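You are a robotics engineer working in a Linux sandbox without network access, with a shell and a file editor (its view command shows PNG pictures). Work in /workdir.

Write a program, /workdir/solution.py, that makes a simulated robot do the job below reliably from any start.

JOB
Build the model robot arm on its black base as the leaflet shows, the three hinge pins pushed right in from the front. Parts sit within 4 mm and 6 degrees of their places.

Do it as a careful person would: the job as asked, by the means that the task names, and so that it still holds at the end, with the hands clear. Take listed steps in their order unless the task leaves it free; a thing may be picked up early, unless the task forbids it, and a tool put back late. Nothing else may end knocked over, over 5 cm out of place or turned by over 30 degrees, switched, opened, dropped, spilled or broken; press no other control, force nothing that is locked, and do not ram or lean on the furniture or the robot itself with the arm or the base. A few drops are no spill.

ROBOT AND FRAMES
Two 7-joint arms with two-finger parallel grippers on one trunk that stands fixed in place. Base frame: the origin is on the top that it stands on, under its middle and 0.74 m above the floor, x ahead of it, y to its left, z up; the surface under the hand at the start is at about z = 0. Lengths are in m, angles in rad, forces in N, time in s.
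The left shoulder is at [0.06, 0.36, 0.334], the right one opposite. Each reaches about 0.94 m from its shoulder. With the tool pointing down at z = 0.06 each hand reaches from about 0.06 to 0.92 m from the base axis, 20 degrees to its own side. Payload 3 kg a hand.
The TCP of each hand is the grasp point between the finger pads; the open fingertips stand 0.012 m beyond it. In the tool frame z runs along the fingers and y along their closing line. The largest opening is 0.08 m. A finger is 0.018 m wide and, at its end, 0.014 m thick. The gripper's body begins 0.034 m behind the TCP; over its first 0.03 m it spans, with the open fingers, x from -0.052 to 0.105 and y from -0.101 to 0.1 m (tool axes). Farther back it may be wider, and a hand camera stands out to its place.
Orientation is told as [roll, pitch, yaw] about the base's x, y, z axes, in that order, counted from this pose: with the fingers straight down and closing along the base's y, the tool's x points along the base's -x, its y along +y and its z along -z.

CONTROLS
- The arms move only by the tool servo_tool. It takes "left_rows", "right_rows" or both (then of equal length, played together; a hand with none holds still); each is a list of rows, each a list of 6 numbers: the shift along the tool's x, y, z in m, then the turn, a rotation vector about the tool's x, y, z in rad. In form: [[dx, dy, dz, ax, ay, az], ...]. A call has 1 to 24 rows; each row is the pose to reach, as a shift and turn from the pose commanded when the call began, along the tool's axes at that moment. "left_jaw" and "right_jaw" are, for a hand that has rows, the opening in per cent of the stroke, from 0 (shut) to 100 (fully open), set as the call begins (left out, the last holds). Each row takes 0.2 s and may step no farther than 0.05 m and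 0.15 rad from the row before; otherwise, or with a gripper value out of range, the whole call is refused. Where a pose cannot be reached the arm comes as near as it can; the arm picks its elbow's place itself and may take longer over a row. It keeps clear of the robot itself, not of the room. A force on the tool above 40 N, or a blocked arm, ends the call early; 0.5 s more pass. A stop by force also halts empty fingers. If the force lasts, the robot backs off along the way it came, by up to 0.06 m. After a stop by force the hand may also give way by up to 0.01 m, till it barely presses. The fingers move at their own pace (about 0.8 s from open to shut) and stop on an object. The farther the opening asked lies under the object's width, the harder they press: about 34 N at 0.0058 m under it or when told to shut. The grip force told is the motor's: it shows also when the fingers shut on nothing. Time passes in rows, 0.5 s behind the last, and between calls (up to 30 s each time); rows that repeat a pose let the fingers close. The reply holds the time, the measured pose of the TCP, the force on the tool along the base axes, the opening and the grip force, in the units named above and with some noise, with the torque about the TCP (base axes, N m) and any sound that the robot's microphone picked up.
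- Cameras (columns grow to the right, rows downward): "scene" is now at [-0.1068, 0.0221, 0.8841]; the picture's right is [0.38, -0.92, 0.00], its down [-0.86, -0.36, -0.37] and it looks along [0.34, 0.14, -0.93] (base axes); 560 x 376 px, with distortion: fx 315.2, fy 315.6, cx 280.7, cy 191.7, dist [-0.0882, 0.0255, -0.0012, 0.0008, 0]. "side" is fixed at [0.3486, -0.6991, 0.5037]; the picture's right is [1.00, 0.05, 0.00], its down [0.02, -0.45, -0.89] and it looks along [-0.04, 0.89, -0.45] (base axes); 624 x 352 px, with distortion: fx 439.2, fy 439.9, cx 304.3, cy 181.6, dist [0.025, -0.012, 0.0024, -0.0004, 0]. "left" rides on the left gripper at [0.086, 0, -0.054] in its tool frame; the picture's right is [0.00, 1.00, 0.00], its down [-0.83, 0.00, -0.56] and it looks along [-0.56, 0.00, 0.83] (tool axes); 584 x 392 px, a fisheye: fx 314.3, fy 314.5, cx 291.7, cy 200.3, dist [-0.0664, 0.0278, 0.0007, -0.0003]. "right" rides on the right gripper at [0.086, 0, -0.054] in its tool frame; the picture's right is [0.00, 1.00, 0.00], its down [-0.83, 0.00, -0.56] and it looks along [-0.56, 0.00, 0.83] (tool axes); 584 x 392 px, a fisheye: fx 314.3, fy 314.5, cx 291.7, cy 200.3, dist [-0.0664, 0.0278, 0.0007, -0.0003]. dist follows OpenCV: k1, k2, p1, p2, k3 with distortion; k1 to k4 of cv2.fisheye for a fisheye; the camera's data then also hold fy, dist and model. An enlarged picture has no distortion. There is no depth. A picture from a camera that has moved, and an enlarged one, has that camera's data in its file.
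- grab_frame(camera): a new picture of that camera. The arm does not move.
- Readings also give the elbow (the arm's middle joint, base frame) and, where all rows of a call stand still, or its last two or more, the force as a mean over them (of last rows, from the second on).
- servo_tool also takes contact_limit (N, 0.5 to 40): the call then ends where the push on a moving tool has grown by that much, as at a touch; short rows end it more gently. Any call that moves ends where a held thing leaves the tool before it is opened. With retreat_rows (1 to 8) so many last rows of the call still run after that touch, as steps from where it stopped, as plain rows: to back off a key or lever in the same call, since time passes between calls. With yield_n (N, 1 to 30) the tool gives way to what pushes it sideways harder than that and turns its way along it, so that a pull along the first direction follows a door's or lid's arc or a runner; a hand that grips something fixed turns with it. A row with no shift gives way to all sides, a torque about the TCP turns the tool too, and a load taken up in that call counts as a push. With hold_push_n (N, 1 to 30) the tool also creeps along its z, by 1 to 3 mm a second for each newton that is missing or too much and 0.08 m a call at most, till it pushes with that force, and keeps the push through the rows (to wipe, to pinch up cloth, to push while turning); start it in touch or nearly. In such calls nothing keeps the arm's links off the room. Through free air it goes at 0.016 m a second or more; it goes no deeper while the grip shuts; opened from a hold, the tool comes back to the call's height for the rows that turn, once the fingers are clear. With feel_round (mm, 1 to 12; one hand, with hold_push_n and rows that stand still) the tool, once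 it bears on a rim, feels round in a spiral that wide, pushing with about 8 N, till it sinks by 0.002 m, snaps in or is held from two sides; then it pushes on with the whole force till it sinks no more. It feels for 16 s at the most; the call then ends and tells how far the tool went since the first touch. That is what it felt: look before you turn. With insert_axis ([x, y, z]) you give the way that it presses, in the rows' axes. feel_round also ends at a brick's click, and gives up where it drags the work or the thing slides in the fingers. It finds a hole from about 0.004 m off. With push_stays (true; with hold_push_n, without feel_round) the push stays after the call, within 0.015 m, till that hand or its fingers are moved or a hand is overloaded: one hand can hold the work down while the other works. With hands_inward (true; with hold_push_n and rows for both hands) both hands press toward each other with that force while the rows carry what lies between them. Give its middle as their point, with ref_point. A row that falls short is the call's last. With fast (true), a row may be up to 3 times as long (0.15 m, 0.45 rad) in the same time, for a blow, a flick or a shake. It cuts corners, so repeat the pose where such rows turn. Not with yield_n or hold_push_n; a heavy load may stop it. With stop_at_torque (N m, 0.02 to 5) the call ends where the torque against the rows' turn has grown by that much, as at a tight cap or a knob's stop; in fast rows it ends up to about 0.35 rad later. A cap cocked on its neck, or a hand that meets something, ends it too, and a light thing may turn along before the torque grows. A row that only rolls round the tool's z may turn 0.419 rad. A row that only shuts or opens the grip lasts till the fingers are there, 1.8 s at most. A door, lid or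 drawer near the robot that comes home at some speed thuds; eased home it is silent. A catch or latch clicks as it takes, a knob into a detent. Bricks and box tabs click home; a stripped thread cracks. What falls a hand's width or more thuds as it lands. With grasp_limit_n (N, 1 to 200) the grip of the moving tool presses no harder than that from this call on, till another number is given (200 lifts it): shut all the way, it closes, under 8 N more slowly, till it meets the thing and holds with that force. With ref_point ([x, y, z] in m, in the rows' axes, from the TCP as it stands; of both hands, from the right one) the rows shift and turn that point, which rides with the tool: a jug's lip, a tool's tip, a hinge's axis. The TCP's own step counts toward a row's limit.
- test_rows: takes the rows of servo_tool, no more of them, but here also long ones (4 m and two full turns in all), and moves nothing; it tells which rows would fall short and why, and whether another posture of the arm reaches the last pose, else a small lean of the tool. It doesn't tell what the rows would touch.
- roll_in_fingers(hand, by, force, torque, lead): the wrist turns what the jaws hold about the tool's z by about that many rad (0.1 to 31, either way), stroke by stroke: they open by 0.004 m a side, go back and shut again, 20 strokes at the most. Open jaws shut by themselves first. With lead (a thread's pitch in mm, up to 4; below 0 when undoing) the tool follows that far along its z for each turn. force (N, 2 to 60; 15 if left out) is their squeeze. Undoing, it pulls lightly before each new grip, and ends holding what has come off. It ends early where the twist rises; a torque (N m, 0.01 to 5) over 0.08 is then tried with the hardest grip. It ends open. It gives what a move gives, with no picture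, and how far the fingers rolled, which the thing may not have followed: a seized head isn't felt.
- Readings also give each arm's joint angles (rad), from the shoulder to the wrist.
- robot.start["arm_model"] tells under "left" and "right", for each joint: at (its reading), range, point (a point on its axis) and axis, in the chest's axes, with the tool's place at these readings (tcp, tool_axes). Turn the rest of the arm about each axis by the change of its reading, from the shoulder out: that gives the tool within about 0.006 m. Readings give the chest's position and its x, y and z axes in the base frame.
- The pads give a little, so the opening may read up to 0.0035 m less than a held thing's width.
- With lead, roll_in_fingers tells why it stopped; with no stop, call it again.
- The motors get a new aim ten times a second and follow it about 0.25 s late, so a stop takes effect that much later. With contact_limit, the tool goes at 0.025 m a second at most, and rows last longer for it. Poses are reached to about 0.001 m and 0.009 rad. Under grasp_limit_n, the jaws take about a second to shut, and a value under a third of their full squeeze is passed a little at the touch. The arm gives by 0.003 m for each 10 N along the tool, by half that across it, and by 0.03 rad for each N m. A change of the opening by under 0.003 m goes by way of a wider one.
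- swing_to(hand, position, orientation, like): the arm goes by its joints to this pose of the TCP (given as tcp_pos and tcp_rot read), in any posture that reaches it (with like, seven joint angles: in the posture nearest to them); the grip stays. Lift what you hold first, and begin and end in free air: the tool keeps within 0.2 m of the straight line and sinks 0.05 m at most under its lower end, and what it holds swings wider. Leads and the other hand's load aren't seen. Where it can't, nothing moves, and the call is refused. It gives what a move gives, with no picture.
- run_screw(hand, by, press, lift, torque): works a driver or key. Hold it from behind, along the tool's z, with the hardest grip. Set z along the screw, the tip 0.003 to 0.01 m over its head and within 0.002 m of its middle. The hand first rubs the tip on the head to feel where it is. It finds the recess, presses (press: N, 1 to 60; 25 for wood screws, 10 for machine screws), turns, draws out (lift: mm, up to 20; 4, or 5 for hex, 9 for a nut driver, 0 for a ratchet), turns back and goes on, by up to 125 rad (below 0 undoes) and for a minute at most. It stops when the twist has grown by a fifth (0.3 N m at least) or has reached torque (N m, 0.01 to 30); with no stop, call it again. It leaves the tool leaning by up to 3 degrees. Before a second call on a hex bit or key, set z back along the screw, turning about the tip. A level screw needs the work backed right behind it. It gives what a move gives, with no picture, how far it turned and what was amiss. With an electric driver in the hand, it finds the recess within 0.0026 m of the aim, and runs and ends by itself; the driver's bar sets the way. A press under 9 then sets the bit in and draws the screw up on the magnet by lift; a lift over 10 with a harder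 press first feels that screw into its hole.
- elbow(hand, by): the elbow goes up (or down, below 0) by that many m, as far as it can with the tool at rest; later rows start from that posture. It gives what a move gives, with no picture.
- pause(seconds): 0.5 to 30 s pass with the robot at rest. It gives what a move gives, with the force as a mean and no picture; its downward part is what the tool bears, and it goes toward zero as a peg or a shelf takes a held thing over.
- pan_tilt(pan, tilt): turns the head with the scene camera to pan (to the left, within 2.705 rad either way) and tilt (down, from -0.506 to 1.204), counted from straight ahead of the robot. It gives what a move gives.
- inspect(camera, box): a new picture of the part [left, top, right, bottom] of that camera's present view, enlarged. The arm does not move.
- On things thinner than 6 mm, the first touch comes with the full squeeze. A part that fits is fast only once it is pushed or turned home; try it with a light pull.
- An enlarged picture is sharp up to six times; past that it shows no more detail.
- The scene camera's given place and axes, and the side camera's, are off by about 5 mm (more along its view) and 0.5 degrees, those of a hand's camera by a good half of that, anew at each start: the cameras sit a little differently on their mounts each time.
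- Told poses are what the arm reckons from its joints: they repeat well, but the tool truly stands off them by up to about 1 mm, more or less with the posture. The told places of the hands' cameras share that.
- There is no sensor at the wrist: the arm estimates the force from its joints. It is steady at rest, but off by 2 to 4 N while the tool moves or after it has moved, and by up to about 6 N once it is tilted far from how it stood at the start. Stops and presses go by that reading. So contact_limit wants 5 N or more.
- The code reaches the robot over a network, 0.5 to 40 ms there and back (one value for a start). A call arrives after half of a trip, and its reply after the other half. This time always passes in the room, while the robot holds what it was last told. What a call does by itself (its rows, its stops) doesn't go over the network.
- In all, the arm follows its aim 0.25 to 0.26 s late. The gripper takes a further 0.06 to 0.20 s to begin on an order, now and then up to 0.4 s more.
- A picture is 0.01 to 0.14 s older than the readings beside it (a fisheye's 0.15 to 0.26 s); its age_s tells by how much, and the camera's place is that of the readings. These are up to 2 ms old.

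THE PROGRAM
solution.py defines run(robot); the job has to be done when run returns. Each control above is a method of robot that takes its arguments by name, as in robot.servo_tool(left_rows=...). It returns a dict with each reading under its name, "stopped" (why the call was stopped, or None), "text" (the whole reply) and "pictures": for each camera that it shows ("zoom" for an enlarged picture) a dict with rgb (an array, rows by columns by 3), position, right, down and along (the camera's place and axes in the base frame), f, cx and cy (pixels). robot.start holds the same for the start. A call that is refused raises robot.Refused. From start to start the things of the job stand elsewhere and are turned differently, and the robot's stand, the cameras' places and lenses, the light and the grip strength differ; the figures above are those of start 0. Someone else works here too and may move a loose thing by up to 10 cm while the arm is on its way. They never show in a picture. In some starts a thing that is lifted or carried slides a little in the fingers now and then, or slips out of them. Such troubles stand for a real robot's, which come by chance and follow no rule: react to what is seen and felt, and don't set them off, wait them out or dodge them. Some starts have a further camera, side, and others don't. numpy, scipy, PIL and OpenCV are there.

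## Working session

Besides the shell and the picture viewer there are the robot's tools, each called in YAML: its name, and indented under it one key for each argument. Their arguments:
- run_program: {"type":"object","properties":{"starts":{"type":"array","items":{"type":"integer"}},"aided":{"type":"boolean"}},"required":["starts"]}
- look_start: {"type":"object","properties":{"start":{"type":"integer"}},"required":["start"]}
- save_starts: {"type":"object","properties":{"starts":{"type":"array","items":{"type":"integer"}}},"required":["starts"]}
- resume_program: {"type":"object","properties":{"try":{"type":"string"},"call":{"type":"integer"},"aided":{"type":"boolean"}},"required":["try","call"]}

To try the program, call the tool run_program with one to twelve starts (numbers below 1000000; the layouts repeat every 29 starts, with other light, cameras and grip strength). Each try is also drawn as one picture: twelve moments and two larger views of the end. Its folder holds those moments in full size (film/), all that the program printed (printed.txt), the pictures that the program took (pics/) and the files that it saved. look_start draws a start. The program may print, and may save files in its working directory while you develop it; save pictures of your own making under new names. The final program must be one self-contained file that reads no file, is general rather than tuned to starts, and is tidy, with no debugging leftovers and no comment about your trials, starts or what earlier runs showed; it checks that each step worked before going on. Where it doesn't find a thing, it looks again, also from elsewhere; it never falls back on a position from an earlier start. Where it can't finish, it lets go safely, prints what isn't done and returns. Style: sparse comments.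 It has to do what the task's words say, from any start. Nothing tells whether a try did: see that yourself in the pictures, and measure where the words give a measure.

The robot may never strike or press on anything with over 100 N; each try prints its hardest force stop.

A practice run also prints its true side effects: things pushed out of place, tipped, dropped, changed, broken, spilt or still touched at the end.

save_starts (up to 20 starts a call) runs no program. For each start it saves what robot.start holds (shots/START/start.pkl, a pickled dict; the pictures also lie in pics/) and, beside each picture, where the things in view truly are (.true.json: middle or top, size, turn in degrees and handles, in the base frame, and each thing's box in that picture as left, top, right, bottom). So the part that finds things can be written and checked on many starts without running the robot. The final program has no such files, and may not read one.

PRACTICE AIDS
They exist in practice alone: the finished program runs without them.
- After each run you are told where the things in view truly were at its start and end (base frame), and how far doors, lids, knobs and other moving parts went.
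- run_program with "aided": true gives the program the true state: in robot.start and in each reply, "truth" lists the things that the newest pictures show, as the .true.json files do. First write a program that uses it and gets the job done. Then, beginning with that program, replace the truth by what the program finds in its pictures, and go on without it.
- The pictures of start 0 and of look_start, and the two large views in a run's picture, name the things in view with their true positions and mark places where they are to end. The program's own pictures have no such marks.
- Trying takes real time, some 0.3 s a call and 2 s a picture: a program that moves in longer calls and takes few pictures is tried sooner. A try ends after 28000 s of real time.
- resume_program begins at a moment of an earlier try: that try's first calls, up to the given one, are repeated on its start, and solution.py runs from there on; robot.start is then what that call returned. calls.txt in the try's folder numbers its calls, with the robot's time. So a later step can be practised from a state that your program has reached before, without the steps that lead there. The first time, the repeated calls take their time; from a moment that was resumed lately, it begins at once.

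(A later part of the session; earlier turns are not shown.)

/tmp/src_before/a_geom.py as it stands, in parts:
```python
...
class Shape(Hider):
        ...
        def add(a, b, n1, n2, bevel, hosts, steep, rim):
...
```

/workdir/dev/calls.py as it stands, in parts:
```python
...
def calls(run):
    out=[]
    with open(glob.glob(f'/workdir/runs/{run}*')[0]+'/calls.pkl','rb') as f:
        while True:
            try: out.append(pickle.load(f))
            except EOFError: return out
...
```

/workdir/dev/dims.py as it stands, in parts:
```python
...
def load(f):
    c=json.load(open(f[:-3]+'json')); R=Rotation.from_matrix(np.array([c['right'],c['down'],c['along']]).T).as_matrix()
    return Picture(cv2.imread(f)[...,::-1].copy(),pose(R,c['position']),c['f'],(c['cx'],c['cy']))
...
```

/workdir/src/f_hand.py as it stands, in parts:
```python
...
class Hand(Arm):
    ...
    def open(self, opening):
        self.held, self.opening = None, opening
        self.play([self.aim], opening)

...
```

run_program:
  starts: [0,3,10,13,14,22]
  aided: true

```text
start 0: the program crashed; ended at 3 s after 2 calls; force stops 0; side effects: none; picture: runs/028_start0/film.png
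truly, at the start (base frame, m): model base middle [0.298, 0.176, 0.032], turned -122.0 degrees; dial ring middle [0.427, 0.341, 0.005], turned -165.0 degrees; turret middle [0.162, 0.505, 0.035], turned 41.0 degrees; lower arm middle [0.27, 0.358, 0.01], turned -86.0 degrees; elbow housing middle [0.286, 0.487, 0.045], turned -56.0 degrees; forearm middle [0.122, -0.168, 0.016], turned 112.0 degrees; wrist housing middle [0.088, 0.131, 0.018], turned 106.0 degrees; hinge pin middle [0.324, -0.006, 0.014], turned -74.0 degrees; hinge pin middle [0.339, -0.055, 0.014], turned -74.0 degrees; hinge pin middle [0.352, -0.102, 0.014], turned -74.0 degrees; axis motor middle [0.333, -0.189, 0.02], turned 30.0 degrees; axis motor middle [0.107, 0.22, 0.02], turned -47.0 degrees; axis motor middle [0.251, -0.043, 0.02], turned 31.0 degrees; tool flange middle [0.413, 0.126, 0.018], turned 53.0 degrees; stylus middle [0.453, -0.227, 0.046], turned -85.0 degrees; leaflet middle [0.621, 0.072, 0.133], turned -82.0 degrees
truly, at the end (base frame, m): model base middle [0.298, 0.176, 0.032], turned -122.0 degrees; dial ring middle [0.427, 0.341, 0.005], turned -165.0 degrees; turret middle [0.162, 0.505, 0.035], turned 41.0 degrees; lower arm middle [0.27, 0.358, 0.01], turned -86.0 degrees; elbow housing middle [0.286, 0.487, 0.045], turned -56.0 degrees; forearm middle [0.122, -0.168, 0.016], turned 112.0 degrees; wrist housing middle [0.088, 0.131, 0.018], turned 106.0 degrees; hinge pin middle [0.324, -0.006, 0.014], turned -74.0 degrees; hinge pin middle [0.339, -0.055, 0.014], turned -74.0 degrees; hinge pin middle [0.352, -0.102, 0.014], turned -74.0 degrees; axis motor middle [0.333, -0.189, 0.02], turned 30.0 degrees; axis motor middle [0.107, 0.22, 0.02], turned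 -47.0 degrees; axis motor middle [0.251, -0.043, 0.02], turned 31.0 degrees; tool flange middle [0.413, 0.126, 0.018], turned 53.0 degrees; stylus middle [0.453, -0.227, 0.046], turned -85.0 degrees; leaflet middle [0.621, 0.072, 0.133], turned -82.0 degrees
Traceback (most recent call last):
  File "solution.py", line 2546, in run
    job.persist(job.build, 12)
    ~~~~~~~~~~~^^^^^^^^^^^^^^^
  File "solution.py", line 2537, in persist
    return action()
  File "solution.py", line 2513, in build
    self.first_survey()
    ~~~~~~~~~~~~~~~~~^^
  File "solution.py", line 1821, in first_survey
    sights = [next(more)]
              ~~~~^^^^^^
  File "solution.py", line 1784, in sights
    self.travel(hand, PARKED)
    ~~~~~~~~~~~^^^^^^^^^^^^^^
  File "solution.py", line 1701, in travel
    if not self.swings(hand, goal):
           ~~~~~~~~~~~^^^^^^^^^^^^
  File "solution.py", line 1688, in swings
    for margin in (22, 14, 7, 3) * (abs(goal - hand.q).max() > 0.02):
                  ~~~~~~~~~~~~~~~^~~~~~~~~~~~~~~~~~~~~~~~~~~~~~~~~~~
TypeError: can't multiply sequence by non-int of type 'numpy.bool'

start 3: the program crashed; ended at 3 s after 2 calls; force stops 0; side effects: none; picture: runs/028_start3/film.png
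truly, at the start (base frame, m): model base middle [0.28, 0.094, 0.032], turned -96.0 degrees; dial ring middle [0.136, 0.09, 0.005], turned -85.0 degrees; turret middle [0.4, 0.101, 0.035], turned -122.0 degrees; lower arm middle [0.335, 0.228, 0.01], turned -77.0 degrees; elbow housing middle [0.172, 0.262, 0.045], turned -117.0 degrees; forearm middle [0.133, -0.065, 0.016], turned -17.0 degrees; wrist housing middle [0.094, -0.173, 0.018], turned 80.0 degrees; hinge pin middle [0.269, -0.158, 0.014], turned -113.0 degrees; hinge pin middle [0.249, -0.205, 0.014], turned -113.0 degrees; hinge pin middle [0.23, -0.25, 0.014], turned -113.0 degrees; axis motor middle [0.421, -0.352, 0.02], turned 125.0 degrees; axis motor middle [0.238, -0.024, 0.02], turned 61.0 degrees; axis motor middle [0.438, -0.068, 0.02], turned -151.0 degrees; tool flange middle [0.482, -0.278, 0.018], turned -179.0 degrees; stylus middle [0.355, -0.297, 0.046], turned -90.0 degrees; leaflet middle [0.586, 0.083, 0.133], turned -88.0 degrees
truly, at the end (base frame, m): model base middle [0.28, 0.094, 0.032], turned -96.0 degrees; dial ring middle [0.136, 0.09, 0.005], turned -85.0 degrees; turret middle [0.4, 0.101, 0.035], turned -122.0 degrees; lower arm middle [0.335, 0.228, 0.01], turned -77.0 degrees; elbow housing middle [0.172, 0.262, 0.045], turned -117.0 degrees; forearm middle [0.133, -0.065, 0.016], turned -17.0 degrees; wrist housing middle [0.094, -0.173, 0.018], turned 80.0 degrees; hinge pin middle [0.269, -0.158, 0.014], turned -113.0 degrees; hinge pin middle [0.249, -0.205, 0.014], turned -113.0 degrees; hinge pin middle [0.23, -0.25, 0.014], turned -113.0 degrees; axis motor middle [0.421, -0.352, 0.02], turned 125.0 degrees; axis motor middle [0.238, -0.024, 0.02],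 turned 61.0 degrees; axis motor middle [0.438, -0.068, 0.02], turned -151.0 degrees; tool flange middle [0.482, -0.278, 0.018], turned -179.0 degrees; stylus middle [0.355, -0.297, 0.046], turned -90.0 degrees; leaflet middle [0.586, 0.083, 0.133], turned -88.0 degrees
Traceback (most recent call last):
  File "solution.py", line 2546, in run
    job.persist(job.build, 12)
    ~~~~~~~~~~~^^^^^^^^^^^^^^^
  File "solution.py", line 2537, in persist
    return action()
  File "solution.py", line 2513, in build
    self.first_survey()
    ~~~~~~~~~~~~~~~~~^^
  File "solution.py", line 1821, in first_survey
    sights = [next(more)]
              ~~~~^^^^^^
  File "solution.py", line 1784, in sights
    self.travel(hand, PARKED)
    ~~~~~~~~~~~^^^^^^^^^^^^^^
  File "solution.py", line 1701, in travel
    if not self.swings(hand, goal):
           ~~~~~~~~~~~^^^^^^^^^^^^
  File "solution.py", line 1688, in swings
    for margin in (22, 14, 7, 3) * (abs(goal - hand.q).max() > 0.02):
                  ~~~~~~~~~~~~~~~^~~~~~~~~~~~~~~~~~~~~~~~~~~~~~~~~~~
TypeError: can't multiply sequence by non-int of type 'numpy.bool'

start 10: the program crashed; ended at 3 s after 2 calls; force stops 0; side effects: none; picture: runs/028_start10/film.png
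truly, at the start (base frame, m): model base middle [0.332, 0.032, 0.032], turned 177.0 degrees; dial ring middle [0.164, 0.211, 0.005], turned -39.0 degrees; turret middle [0.416, 0.305, 0.035], turned 89.0 degrees; lower arm middle [0.379, 0.191, 0.01], turned -96.0 degrees; elbow housing middle [0.335, 0.312, 0.045], turned -84.0 degrees; forearm middle [0.11, -0.068, 0.016], turned -60.0 degrees; wrist housing middle [0.213, -0.278, 0.018], turned -157.0 degrees; hinge pin middle [0.338, -0.181, 0.014], turned -103.0 degrees; hinge pin middle [0.327, -0.231, 0.014], turned -103.0 degrees; hinge pin middle [0.316, -0.278, 0.014], turned -103.0 degrees; axis motor middle [0.298, 0.132, 0.02], turned 76.0 degrees; axis motor middle [0.347, -0.395, 0.02], turned -91.0 degrees; axis motor middle [0.474, -0.171, 0.014], turned -78.0 degrees; tool flange middle [0.211, -0.361, 0.018], turned -104.0 degrees; stylus middle [0.444, -0.354, 0.046], turned -81.0 degrees; leaflet middle [0.585, 0.073, 0.133], turned -89.0 degrees
truly, at the end (base frame, m): model base middle [0.332, 0.032, 0.032], turned 177.0 degrees; dial ring middle [0.164, 0.211, 0.005], turned -39.0 degrees; turret middle [0.416, 0.305, 0.035], turned 89.0 degrees; lower arm middle [0.379, 0.191, 0.01], turned -96.0 degrees; elbow housing middle [0.335, 0.312, 0.045], turned -84.0 degrees; forearm middle [0.11, -0.068, 0.016], turned -60.0 degrees; wrist housing middle [0.213, -0.278, 0.018], turned -157.0 degrees; hinge pin middle [0.338, -0.181, 0.014], turned -103.0 degrees; hinge pin middle [0.327, -0.231, 0.014], turned -103.0 degrees; hinge pin middle [0.316, -0.278, 0.014], turned -103.0 degrees; axis motor middle [0.298, 0.132, 0.02], turned 76.0 degrees; axis motor middle [0.347, -0.395, 0.02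], turned -91.0 degrees; axis motor middle [0.474, -0.171, 0.014], turned -78.0 degrees; tool flange middle [0.211, -0.361, 0.018], turned -104.0 degrees; stylus middle [0.444, -0.354, 0.046], turned -81.0 degrees; leaflet middle [0.585, 0.073, 0.133], turned -89.0 degrees
Traceback (most recent call last):
  File "solution.py", line 2546, in run
    job.persist(job.build, 12)
    ~~~~~~~~~~~^^^^^^^^^^^^^^^
  File "solution.py", line 2537, in persist
    return action()
  File "solution.py", line 2513, in build
    self.first_survey()
    ~~~~~~~~~~~~~~~~~^^
  File "solution.py", line 1821, in first_survey
    sights = [next(more)]
              ~~~~^^^^^^
  File "solution.py", line 1784, in sights
    self.travel(hand, PARKED)
    ~~~~~~~~~~~^^^^^^^^^^^^^^
  File "solution.py", line 1701, in travel
    if not self.swings(hand, goal):
           ~~~~~~~~~~~^^^^^^^^^^^^
  File "solution.py", line 1688, in swings
    for margin in (22, 14, 7, 3) * (abs(goal - hand.q).max() > 0.02):
                  ~~~~~~~~~~~~~~~^~~~~~~~~~~~~~~~~~~~~~~~~~~~~~~~~~~
TypeError: can't multiply sequence by non-int of type 'numpy.bool'

start 13: the program crashed; ended at 3 s after 2 calls; force stops 0; side effects: none; picture: runs/028_start13/film.png
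truly, at the start (base frame, m): model base middle [0.268, 0.05, 0.032], turned -115.0 degrees; dial ring middle [0.101, -0.021, 0.005], turned -134.0 degrees; turret middle [0.209, 0.281, 0.035], turned 160.0 degrees; lower arm middle [0.276, 0.187, 0.01], turned -113.0 degrees; elbow housing middle [0.352, 0.332, 0.045], turned -102.0 degrees; forearm middle [0.116, -0.165, 0.016], turned -159.0 degrees; wrist housing middle [0.439, -0.248, 0.018], turned -147.0 degrees; hinge pin middle [0.284, -0.128, 0.014], turned -92.0 degrees; hinge pin middle [0.282, -0.178, 0.014], turned -92.0 degrees; hinge pin middle [0.28, -0.228, 0.014], turned -92.0 degrees; axis motor middle [0.1, 0.092, 0.02], turned -91.0 degrees; axis motor middle [0.151, -0.244, 0.02], turned 124.0 degrees; axis motor middle [0.279, -0.304, 0.02], turned -177.0 degrees; tool flange middle [0.208, -0.327, 0.018], turned 77.0 degrees; stylus middle [0.353, -0.343, 0.046], turned -89.0 degrees; leaflet middle [0.566, 0.032, 0.133], turned -93.0 degrees
truly, at the end (base frame, m): model base middle [0.268, 0.05, 0.032], turned -115.0 degrees; dial ring middle [0.101, -0.021, 0.005], turned -134.0 degrees; turret middle [0.209, 0.281, 0.035], turned 160.0 degrees; lower arm middle [0.276, 0.187, 0.01], turned -113.0 degrees; elbow housing middle [0.352, 0.332, 0.045], turned -102.0 degrees; forearm middle [0.116, -0.165, 0.016], turned -159.0 degrees; wrist housing middle [0.439, -0.248, 0.018], turned -147.0 degrees; hinge pin middle [0.284, -0.128, 0.014], turned -92.0 degrees; hinge pin middle [0.282, -0.178, 0.014], turned -92.0 degrees; hinge pin middle [0.28, -0.228, 0.014], turned -92.0 degrees; axis motor middle [0.1, 0.092, 0.02], turned -91.0 degrees; axis motor middle [0.151, -0.244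, 0.02], turned 124.0 degrees; axis motor middle [0.279, -0.304, 0.02], turned -177.0 degrees; tool flange middle [0.208, -0.327, 0.018], turned 77.0 degrees; stylus middle [0.353, -0.343, 0.046], turned -89.0 degrees; leaflet middle [0.566, 0.032, 0.133], turned -93.0 degrees
Traceback (most recent call last):
  File "solution.py", line 2546, in run
    job.persist(job.build, 12)
    ~~~~~~~~~~~^^^^^^^^^^^^^^^
  File "solution.py", line 2537, in persist
    return action()
  File "solution.py", line 2513, in build
    self.first_survey()
    ~~~~~~~~~~~~~~~~~^^
  File "solution.py", line 1821, in first_survey
    sights = [next(more)]
              ~~~~^^^^^^
  File "solution.py", line 1784, in sights
    self.travel(hand, PARKED)
    ~~~~~~~~~~~^^^^^^^^^^^^^^
  File "solution.py", line 1701, in travel
    if not self.swings(hand, goal):
           ~~~~~~~~~~~^^^^^^^^^^^^
  File "solution.py", line 1688, in swings
    for margin in (22, 14, 7, 3) * (abs(goal - hand.q).max() > 0.02):
                  ~~~~~~~~~~~~~~~^~~~~~~~~~~~~~~~~~~~~~~~~~~~~~~~~~~
TypeError: can't multiply sequence by non-int of type 'numpy.bool'

start 14: the program crashed; ended at 3 s after 2 calls; force stops 0; side effects: none; picture: runs/028_start14/film.png
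truly, at the start (base frame, m): model base middle [0.316, 0.244, 0.032], turned 51.0 degrees; dial ring middle [0.182, 0.373, 0.005], turned 170.0 degrees; turret middle [0.077, 0.499, 0.035], turned 45.0 degrees; lower arm middle [0.305, 0.385, 0.01], turned -71.0 degrees; elbow housing middle [0.368, 0.52, 0.045], turned -122.0 degrees; forearm middle [0.124, 0.235, 0.016], turned 49.0 degrees; wrist housing middle [0.182, -0.167, 0.018], turned -26.0 degrees; hinge pin middle [0.271, 0.002, 0.014], turned -87.0 degrees; hinge pin middle [0.273, -0.049, 0.014], turned -87.0 degrees; hinge pin middle [0.275, -0.098, 0.014], turned -87.0 degrees; axis motor middle [0.194, 0.037, 0.02], turned 158.0 degrees; axis motor middle [0.276, 0.089, 0.02], turned -1.0 degrees; axis motor middle [0.264, -0.199, 0.02], turned 19.0 degrees; tool flange middle [0.166, -0.087, 0.018], turned 15.0 degrees; stylus middle [0.346, -0.14, 0.046], turned -108.0 degrees; leaflet middle [0.57, 0.239, 0.133], turned -92.0 degrees
truly, at the end (base frame, m): model base middle [0.316, 0.244, 0.032], turned 51.0 degrees; dial ring middle [0.182, 0.373, 0.005], turned 170.0 degrees; turret middle [0.077, 0.499, 0.035], turned 45.0 degrees; lower arm middle [0.305, 0.385, 0.01], turned -71.0 degrees; elbow housing middle [0.368, 0.52, 0.045], turned -122.0 degrees; forearm middle [0.124, 0.235, 0.016], turned 49.0 degrees; wrist housing middle [0.182, -0.167, 0.018], turned -26.0 degrees; hinge pin middle [0.271, 0.002, 0.014], turned -87.0 degrees; hinge pin middle [0.273, -0.049, 0.014], turned -87.0 degrees; hinge pin middle [0.275, -0.098, 0.014], turned -87.0 degrees; axis motor middle [0.194, 0.037, 0.02], turned 158.0 degrees; axis motor middle [0.276, 0.089, 0.02], turned -1.0 degrees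; axis motor middle [0.264, -0.199, 0.02], turned 19.0 degrees; tool flange middle [0.166, -0.087, 0.018], turned 15.0 degrees; stylus middle [0.346, -0.14, 0.046], turned -108.0 degrees; leaflet middle [0.57, 0.239, 0.133], turned -92.0 degrees
Traceback (most recent call last):
  File "solution.py", line 2546, in run
    job.persist(job.build, 12)
    ~~~~~~~~~~~^^^^^^^^^^^^^^^
  File "solution.py", line 2537, in persist
    return action()
  File "solution.py", line 2513, in build
    self.first_survey()
    ~~~~~~~~~~~~~~~~~^^
  File "solution.py", line 1821, in first_survey
    sights = [next(more)]
              ~~~~^^^^^^
  File "solution.py", line 1784, in sights
    self.travel(hand, PARKED)
    ~~~~~~~~~~~^^^^^^^^^^^^^^
  File "solution.py", line 1701, in travel
    if not self.swings(hand, goal):
           ~~~~~~~~~~~^^^^^^^^^^^^
  File "solution.py", line 1688, in swings
    for margin in (22, 14, 7, 3) * (abs(goal - hand.q).max() > 0.02):
                  ~~~~~~~~~~~~~~~^~~~~~~~~~~~~~~~~~~~~~~~~~~~~~~~~~~
TypeError: can't multiply sequence by non-int of type 'numpy.bool'

start 22: the program crashed; ended at 3 s after 2 calls; force stops 0; side effects: none; picture: runs/028_start22/film.png
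truly, at the start (base frame, m): model base middle [0.304, -0.029, 0.032], turned -80.0 degrees; dial ring middle [0.35, 0.186, 0.005], turned -55.0 degrees; turret middle [0.173, 0.073, 0.035], turned 148.0 degrees; lower arm middle [0.444, 0.149, 0.01], turned -102.0 degrees; elbow housing middle [0.462, 0.23, 0.02], turned -81.0 degrees; forearm middle [0.13, -0.051, 0.016], turned -4.0 degrees; wrist housing middle [0.303, -0.38, 0.018], turned -107.0 degrees; hinge pin middle [0.298, -0.206, 0.014], turned -120.0 degrees; hinge pin middle [0.272, -0.25, 0.014], turned -120.0 degrees; hinge pin middle [0.248, -0.293, 0.014], turned -120.0 degrees; axis motor middle [0.475, -0.204, 0.02], turned -40.0 degrees; axis motor middle [0.529, -0.36, 0.02], turned 12.0 degrees; axis motor middle [0.397, 0.045, 0.02], turned -104.0 degrees; tool flange middle [0.149, -0.163, 0.018], turned 118.0 degrees; stylus middle [0.417, -0.428, 0.046], turned -90.0 degrees; leaflet middle [0.621, -0.06, 0.133], turned -87.0 degrees
truly, at the end (base frame, m): model base middle [0.304, -0.029, 0.032], turned -80.0 degrees; dial ring middle [0.35, 0.186, 0.005], turned -55.0 degrees; turret middle [0.173, 0.073, 0.035], turned 148.0 degrees; lower arm middle [0.444, 0.149, 0.01], turned -102.0 degrees; elbow housing middle [0.462, 0.23, 0.02], turned -81.0 degrees; forearm middle [0.13, -0.051, 0.016], turned -4.0 degrees; wrist housing middle [0.303, -0.38, 0.018], turned -107.0 degrees; hinge pin middle [0.298, -0.206, 0.014], turned -120.0 degrees; hinge pin middle [0.272, -0.25, 0.014], turned -120.0 degrees; hinge pin middle [0.248, -0.293, 0.014], turned -120.0 degrees; axis motor middle [0.475, -0.204, 0.02], turned -40.0 degrees; axis motor middle [0.529, -0.36, 0.02], turned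 12.0 degrees; axis motor middle [0.397, 0.045, 0.02], turned -104.0 degrees; tool flange middle [0.149, -0.163, 0.018], turned 118.0 degrees; stylus middle [0.417, -0.428, 0.046], turned -90.0 degrees; leaflet middle [0.621, -0.06, 0.133], turned -87.0 degrees
Traceback (most recent call last):
  File "solution.py", line 2546, in run
    job.persist(job.build, 12)
    ~~~~~~~~~~~^^^^^^^^^^^^^^^
  File "solution.py", line 2537, in persist
    return action()
  File "solution.py", line 2513, in build
    self.first_survey()
    ~~~~~~~~~~~~~~~~~^^
  File "solution.py", line 1821, in first_survey
    sights = [next(more)]
              ~~~~^^^^^^
  File "solution.py", line 1784, in sights
    self.travel(hand, PARKED)
    ~~~~~~~~~~~^^^^^^^^^^^^^^
  File "solution.py", line 1701, in travel
    if not self.swings(hand, goal):
           ~~~~~~~~~~~^^^^^^^^^^^^
  File "solution.py", line 1688, in swings
    for margin in (22, 14, 7, 3) * (abs(goal - hand.q).max() > 0.02):
                  ~~~~~~~~~~~~~~~^~~~~~~~~~~~~~~~~~~~~~~~~~~~~~~~~~~
TypeError: can't multiply sequence by non-int of type 'numpy.bool'
```

```bash
cd /workdir && cat dev/sim.py dev/ed.py; python - <<'EOF'
import pickle
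f=open('/workdir/runs/027_start8/calls.pkl','rb')
seen=set()
try:
    while True:
        n,a,r=pickle.load(f)
        if n not in seen and n!='start':
            seen.add(n); print(n,{k:(str(v)[:60]) for k,v in a.items()}); print('  ',{k:str(v)[:(400 if k=='pictures' else 50)] for k,v in r.items() if k!='truth'} if isinstance(r,dict) else r)
except EOFError: pass
EOF
```

```text
"""offline rehearsal of the planner on true layouts"""
exec(open('/workdir/dev/sv.py').read())
import os
def setup(s):
    d=pickle.load(open(f'/workdir/shots/{s}/start.pkl','rb')); ts=things(s)
    class R: start=d
    j=Planner(R)
    for h in j.hands: h.q=PARKED.copy()
    if os.path.exists(f'/workdir/dev/map{s}.pkl'):
        h,ps=pickle.load(open(f'/workdir/dev/map{s}.pkl','rb')); j.parts=[Part(NAMES[n],T) for n,T in ps]
    else:
        j.parts=true_parts(ts); h=np.zeros(Table.CELLS.shape[:2]); x,y=Table.CELLS[...,0],Table.CELLS[...,1]
        pins=[p for p in j.parts if p.kind is PIN]; mid=sorted(pins,key=lambda p:p.middle[1])[1]
        j.parts.append(Part(PIN_REST,mid.T@inv(at(0,25.6,14,LEVEL))))
        for t in ts:
            T=pose(rz(t['yaw']*DEG),t['centre'][:2]+[0])
            if t['name']=='leaflet': paint(h,T,(-.21,.21),(-.1,.1),lambda p:np.clip((p[...,1]+.105)*1.9,.06,.27)); paint(h,T,(-.22,.22),(.1,.4),.27)
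            if t['name']=='stylus': j.parts.append(Part(RACK,T@at(-122))); paint(h,T,(.2,.7),(.05,.3),.27); paint(h,T,(.13,.7),(-.13,.05),.04)
        edge=max(p.middle[1] for p in j.parts)+.15; h[y>edge]=.14; h[(y>edge+.06)&(x>.34)]=.48
        h[x>.785]=1.5; h[(x<-.08)&(h==0)]=.016
        for c,r in (((0,.36),.1),((0,-.36),.1),((-.03,0),.07)): h[(np.hypot(x-c[0],y-c[1])<r)&(h==0)]=.016
    j.table=Table(h); return j
ln=lambda T:np.arccos(np.clip(-T[2,2],-1,1))/DEG
def run(s):
    j=setup(s); B=j.base; t0=time.time()
    line=f'{s:2d} {B.T[0,3]:.2f},{B.T[1,3]:.2f},{heading(B.T)/DEG:4.0f} '
    for n in range(40):
        if not j.undone(): break
        tr=j.plan(); st=j.undone()[0]
        if not tr:
            line+=f' !!{st.title}'; part=j.loose(st.kind)[0]; part.T=j.goal(st); part.step=st; continue
        t=tr[0]; c=t.grip.cost+t.take.cost+t.put.cost-.8
        if t.goal.step: line+=f' {c:.1f}'; t.part.step=st
        else:
            line+=f' [{t.part.kind.name[:5]} {c:.1f}'+(f' {twist_to(t.part.T,t.goal.T,t.part.T[:3,3])[[0,1,5]]*[1e3,1e3,1/DEG]}'.replace('  ',' ') if t.part.kind is BASE else '')+']'; t.part.moves+=1
        t.part.T=t.goal.T
    print(line,f'{time.time()-t0:.0f}s',flush=True)
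if __name__=='__main__' and 'sim.py' in sys.argv[0]:
    for s in map(int,sys.argv[1:]): run(s)
def sub(path, a, b, every=False):
    path='/workdir/'+path; s=open(path).read(); assert s.count(a)==1 or every and s.count(a), (path,a,s.count(a)); open(path,'w').write(s.replace(a,b))
def between(path, a, b, new):
    """replaces from a up to (not including) b"""
    path='/workdir/'+path; s=open(path).read(); i=s.index(a); j=s.index(b,i+1) if b else len(s); open(path,'w').write(s[:i]+new+s[j:])
servo_tool {'left_rows': '[[0.0, 0.0, -0.03749999999999998, 0.0, 0.0, 0.0], [0.0, 0.0,'}
   {'stopped': 'None', 'text': 'time: 1.6\nleft_tcp_pos: [0.5128, 0.4342, 0.422]\nle', 'time': '1.6', 'left_tcp_pos': '[0.5128, 0.4342, 0.422]', 'left_tcp_rot': '[0.0, -0.002, 0.0]', 'left_contact_force': '[0.0, -0.9, 0.3]', 'left_wrist_torque': '[0.1, 0.03, -0.05]', 'left_grip_width': '0.08', 'left_grip_force': '0.1', 'left_joint angles': '[-0.188, -0.321, 0.023, 2.182, 0.007, 1.278, -0.16', 'left_elbow': '[0.0388, 0.354, 0.6601]', 'right_tcp_pos': '[0.5571, -0.0555, 0.3256]', 'right_tcp_rot': '[-0.002, 0.0, -0.002]', 'right_contact_force': '[-0.3, 0.0, -0.2]', 'right_wrist_torque': '[-0.09, 0.07, 0.13]', 'right_grip_width': '0.08', 'right_grip_force': '0.0', 'right_joint angles': '[0.456, 0.112, 0.098, 1.946, -0.012, 1.087, 0.56]', 'right_elbow': '[0.1608, -0.301, 0.6387]', "left joints allow a turn about the tool's z of": '[3.665, -2.269]', 'chest position': '[-0.0001, -0.0003, 0.334]', 'chest axes': '[[1.0, 0.0, 0.0], [0.0, 1.0, 0.0], [0.0, 0.0, 1.0]', 'head pan, tilt': '[0.194, 1.201]', 'pictures': '{}'}
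swing_to {'hand': 'left', 'position': '[0.5108626983119869, 0.35969999999999996, 0.5628635854375346', 'orientation': '[0.0, -0.0015926535897932137, 0.0]', 'like': '[0.0, -0.3, 0.0, 1.8, 0.0, 1.64, 0.0]'}
   {'stopped': 'None', 'text': 'time: 4.2\nleft_tcp_pos: [0.511, 0.3593, 0.5631]\nle', 'time': '4.2', 'left_tcp_pos': '[0.511, 0.3593, 0.5631]', 'left_tcp_rot': '[0.002, -0.003, 0.0]', 'left_contact_force': '[-0.7, -0.6, -0.7]', 'left_wrist_torque': '[0.22, 0.1, 0.05]', 'left_grip_width': '0.08', 'left_grip_force': '0.0', 'left_joint angles': '[-0.009, -0.3, 0.009, 1.799, 0.002, 1.639, 0.0]', 'left_elbow': '[0.0449, 0.359, 0.6599]', 'right_tcp_pos': '[0.5569, -0.0558, 0.4759]', 'right_tcp_rot': '[-0.002, 0.0, -0.002]', 'right_contact_force': '[0.0, -1.0, -1.0]', 'right_wrist_torque': '[0.02, -0.24, 0.11]', 'right_grip_width': '0.08', 'right_grip_force': '0.1', 'right_joint angles': '[0.449, 0.068, 0.106, 1.613, -0.009, 1.461, 0.555]', 'right_elbow': '[0.15, -0.307, 0.644]', 'chest position': '[-0.0001, -0.0003, 0.334]', 'chest axes': '[[1.0, 0.0, 0.0], [0.0, 1.0, 0.0], [0.0, 0.0, 1.0]', 'head pan, tilt': '[0.194, 1.201]', 'pictures': '{}'}
pan_tilt {'pan': '0.2', 'tilt': '1.17'}
   {'stopped': 'None', 'text': 'time: 7.5\nleft_tcp_pos: [0.511, 0.3596, 0.5626]\nle', 'time': '7.5', 'left_tcp_pos': '[0.511, 0.3596, 0.5626]', 'left_tcp_rot': '[0.0, -0.002, 0.0]', 'left_contact_force': '[0.0, -0.1, -1.3]', 'left_wrist_torque': '[0.15, 0.08, 0.04]', 'left_grip_width': '0.08', 'left_grip_force': '0.1', 'left_joint angles': '[-0.009, -0.298, 0.009, 1.799, 0.002, 1.641, -0.00', 'left_elbow': '[0.0461, 0.3591, 0.6598]', 'right_tcp_pos': '[0.5114, -0.3594, 0.5629]', 'right_tcp_rot': '[0.0, 0.0, 0.002]', 'right_contact_force': '[-0.3, -1.1, -1.7]', 'right_wrist_torque': '[0.13, -0.13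, 0.14]', 'right_grip_width': '0.08', 'right_grip_force': '0.1', 'right_joint angles': '[0.009, -0.297, -0.007, 1.798, -0.002, 1.642, 0.00', 'right_elbow': '[0.0461, -0.3612, 0.6597]', 'chest position': '[-0.0001, -0.0003, 0.334]', 'chest axes': '[[1.0, 0.0, 0.0], [0.0, 1.0, 0.0], [0.0, 0.0, 1.0]', 'head pan, tilt': '[0.201, 1.169]', 'pictures': '{}'}
grab_frame {'camera': 'scene'}
   {'stopped': 'None', 'text': 'taken', 'taken': '', 'pictures': "{'scene': {'position': array([-0.1017,  0.0119,  0.8856]), 'right': array([ 0.2002, -0.9798,  0.    ]), 'down': array([-0.9021, -0.1843, -0.3901]), 'along': array([ 0.3822,  0.0781, -0.9208]), 'f': 313.2, 'cx': 280.7, 'cy': 191.7, 'fy': 313.7, 'dist': array([-0.0882,  0.0255, -0.0012,  0.0008,  0.    ]), 'model': 'radial', 'age_s': 0.036}}"}
inspect {'camera': 'scene', 'box': '[0.5, 0.5, 148.9, 100.14]'}
   {'stopped': 'None', 'text': '3.34 times; it has an f, cx and cy of its own', '3.34 times; it has an f, cx and cy of its own': '', 'pictures': "{'zoom': {'position': array([-0.1017,  0.0119,  0.8856]), 'right': array([ 0.2002, -0.9798,  0.    ]), 'down': array([-0.9021, -0.1843, -0.3901]), 'along': array([ 0.3822,  0.0781, -0.9208]), 'f': 1045.8, 'cx': 1010.2, 'cy': 686.4, 'age_s': 0.033}}"}
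pause {'seconds': '0.5'}
   {'stopped': 'None', 'text': 'time: 12.5\nleft_tcp_pos: [0.3152, 0.5994, 0.5248]\n', 'time': '12.5', 'left_tcp_pos': '[0.3152, 0.5994, 0.5248]', 'left_tcp_rot': '[0.003, 0.658, 0.0]', 'left_contact_force': '[-1.7, -0.6, 1.1]', 'left_mean force': '[-1.71, -0.57, 0.99]', 'left_wrist_torque': '[0.28, -0.06, -0.19]', 'left_grip_width': '0.08', 'left_grip_force': '0.1', 'left_joint angles': '[-0.148, -0.305, -0.309, 1.88, -0.412, 2.138, -0.5', 'left_elbow': '[0.037, 0.3819, 0.6589]', 'right_tcp_pos': '[0.5114, -0.3591, 0.5629]', 'right_tcp_rot': '[0.0, 0.0, 0.002]', 'right_contact_force': '[-0.5, -1.6, -1.3]', 'right_mean force': '[-0.44, -1.51, -1.21]', 'right_wrist_torque': '[0.21, -0.06, 0.03]', 'right_grip_width': '0.08', 'right_grip_force': '0.0', 'right_joint angles': '[0.009, -0.297, -0.005, 1.798, -0.002, 1.642, 0.00', 'right_elbow': '[0.0461, -0.3612, 0.6597]', 'chest position': '[-0.0001, -0.0003, 0.334]', 'chest axes': '[[1.0, 0.0, 0.0], [0.0, 1.0, 0.0], [0.0, 0.0, 1.0]', 'head pan, tilt': '[0.201, 1.169]', 'pictures': '{}'}
test_rows {'left_rows': '[[5.551115123125783e-17, -1.1102230246251565e-16, 0.0, -5.61'}
   {'stopped': 'None', 'text': 'every row is in reach', 'every row is in reach': '', 'pictures': '{}'}
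```

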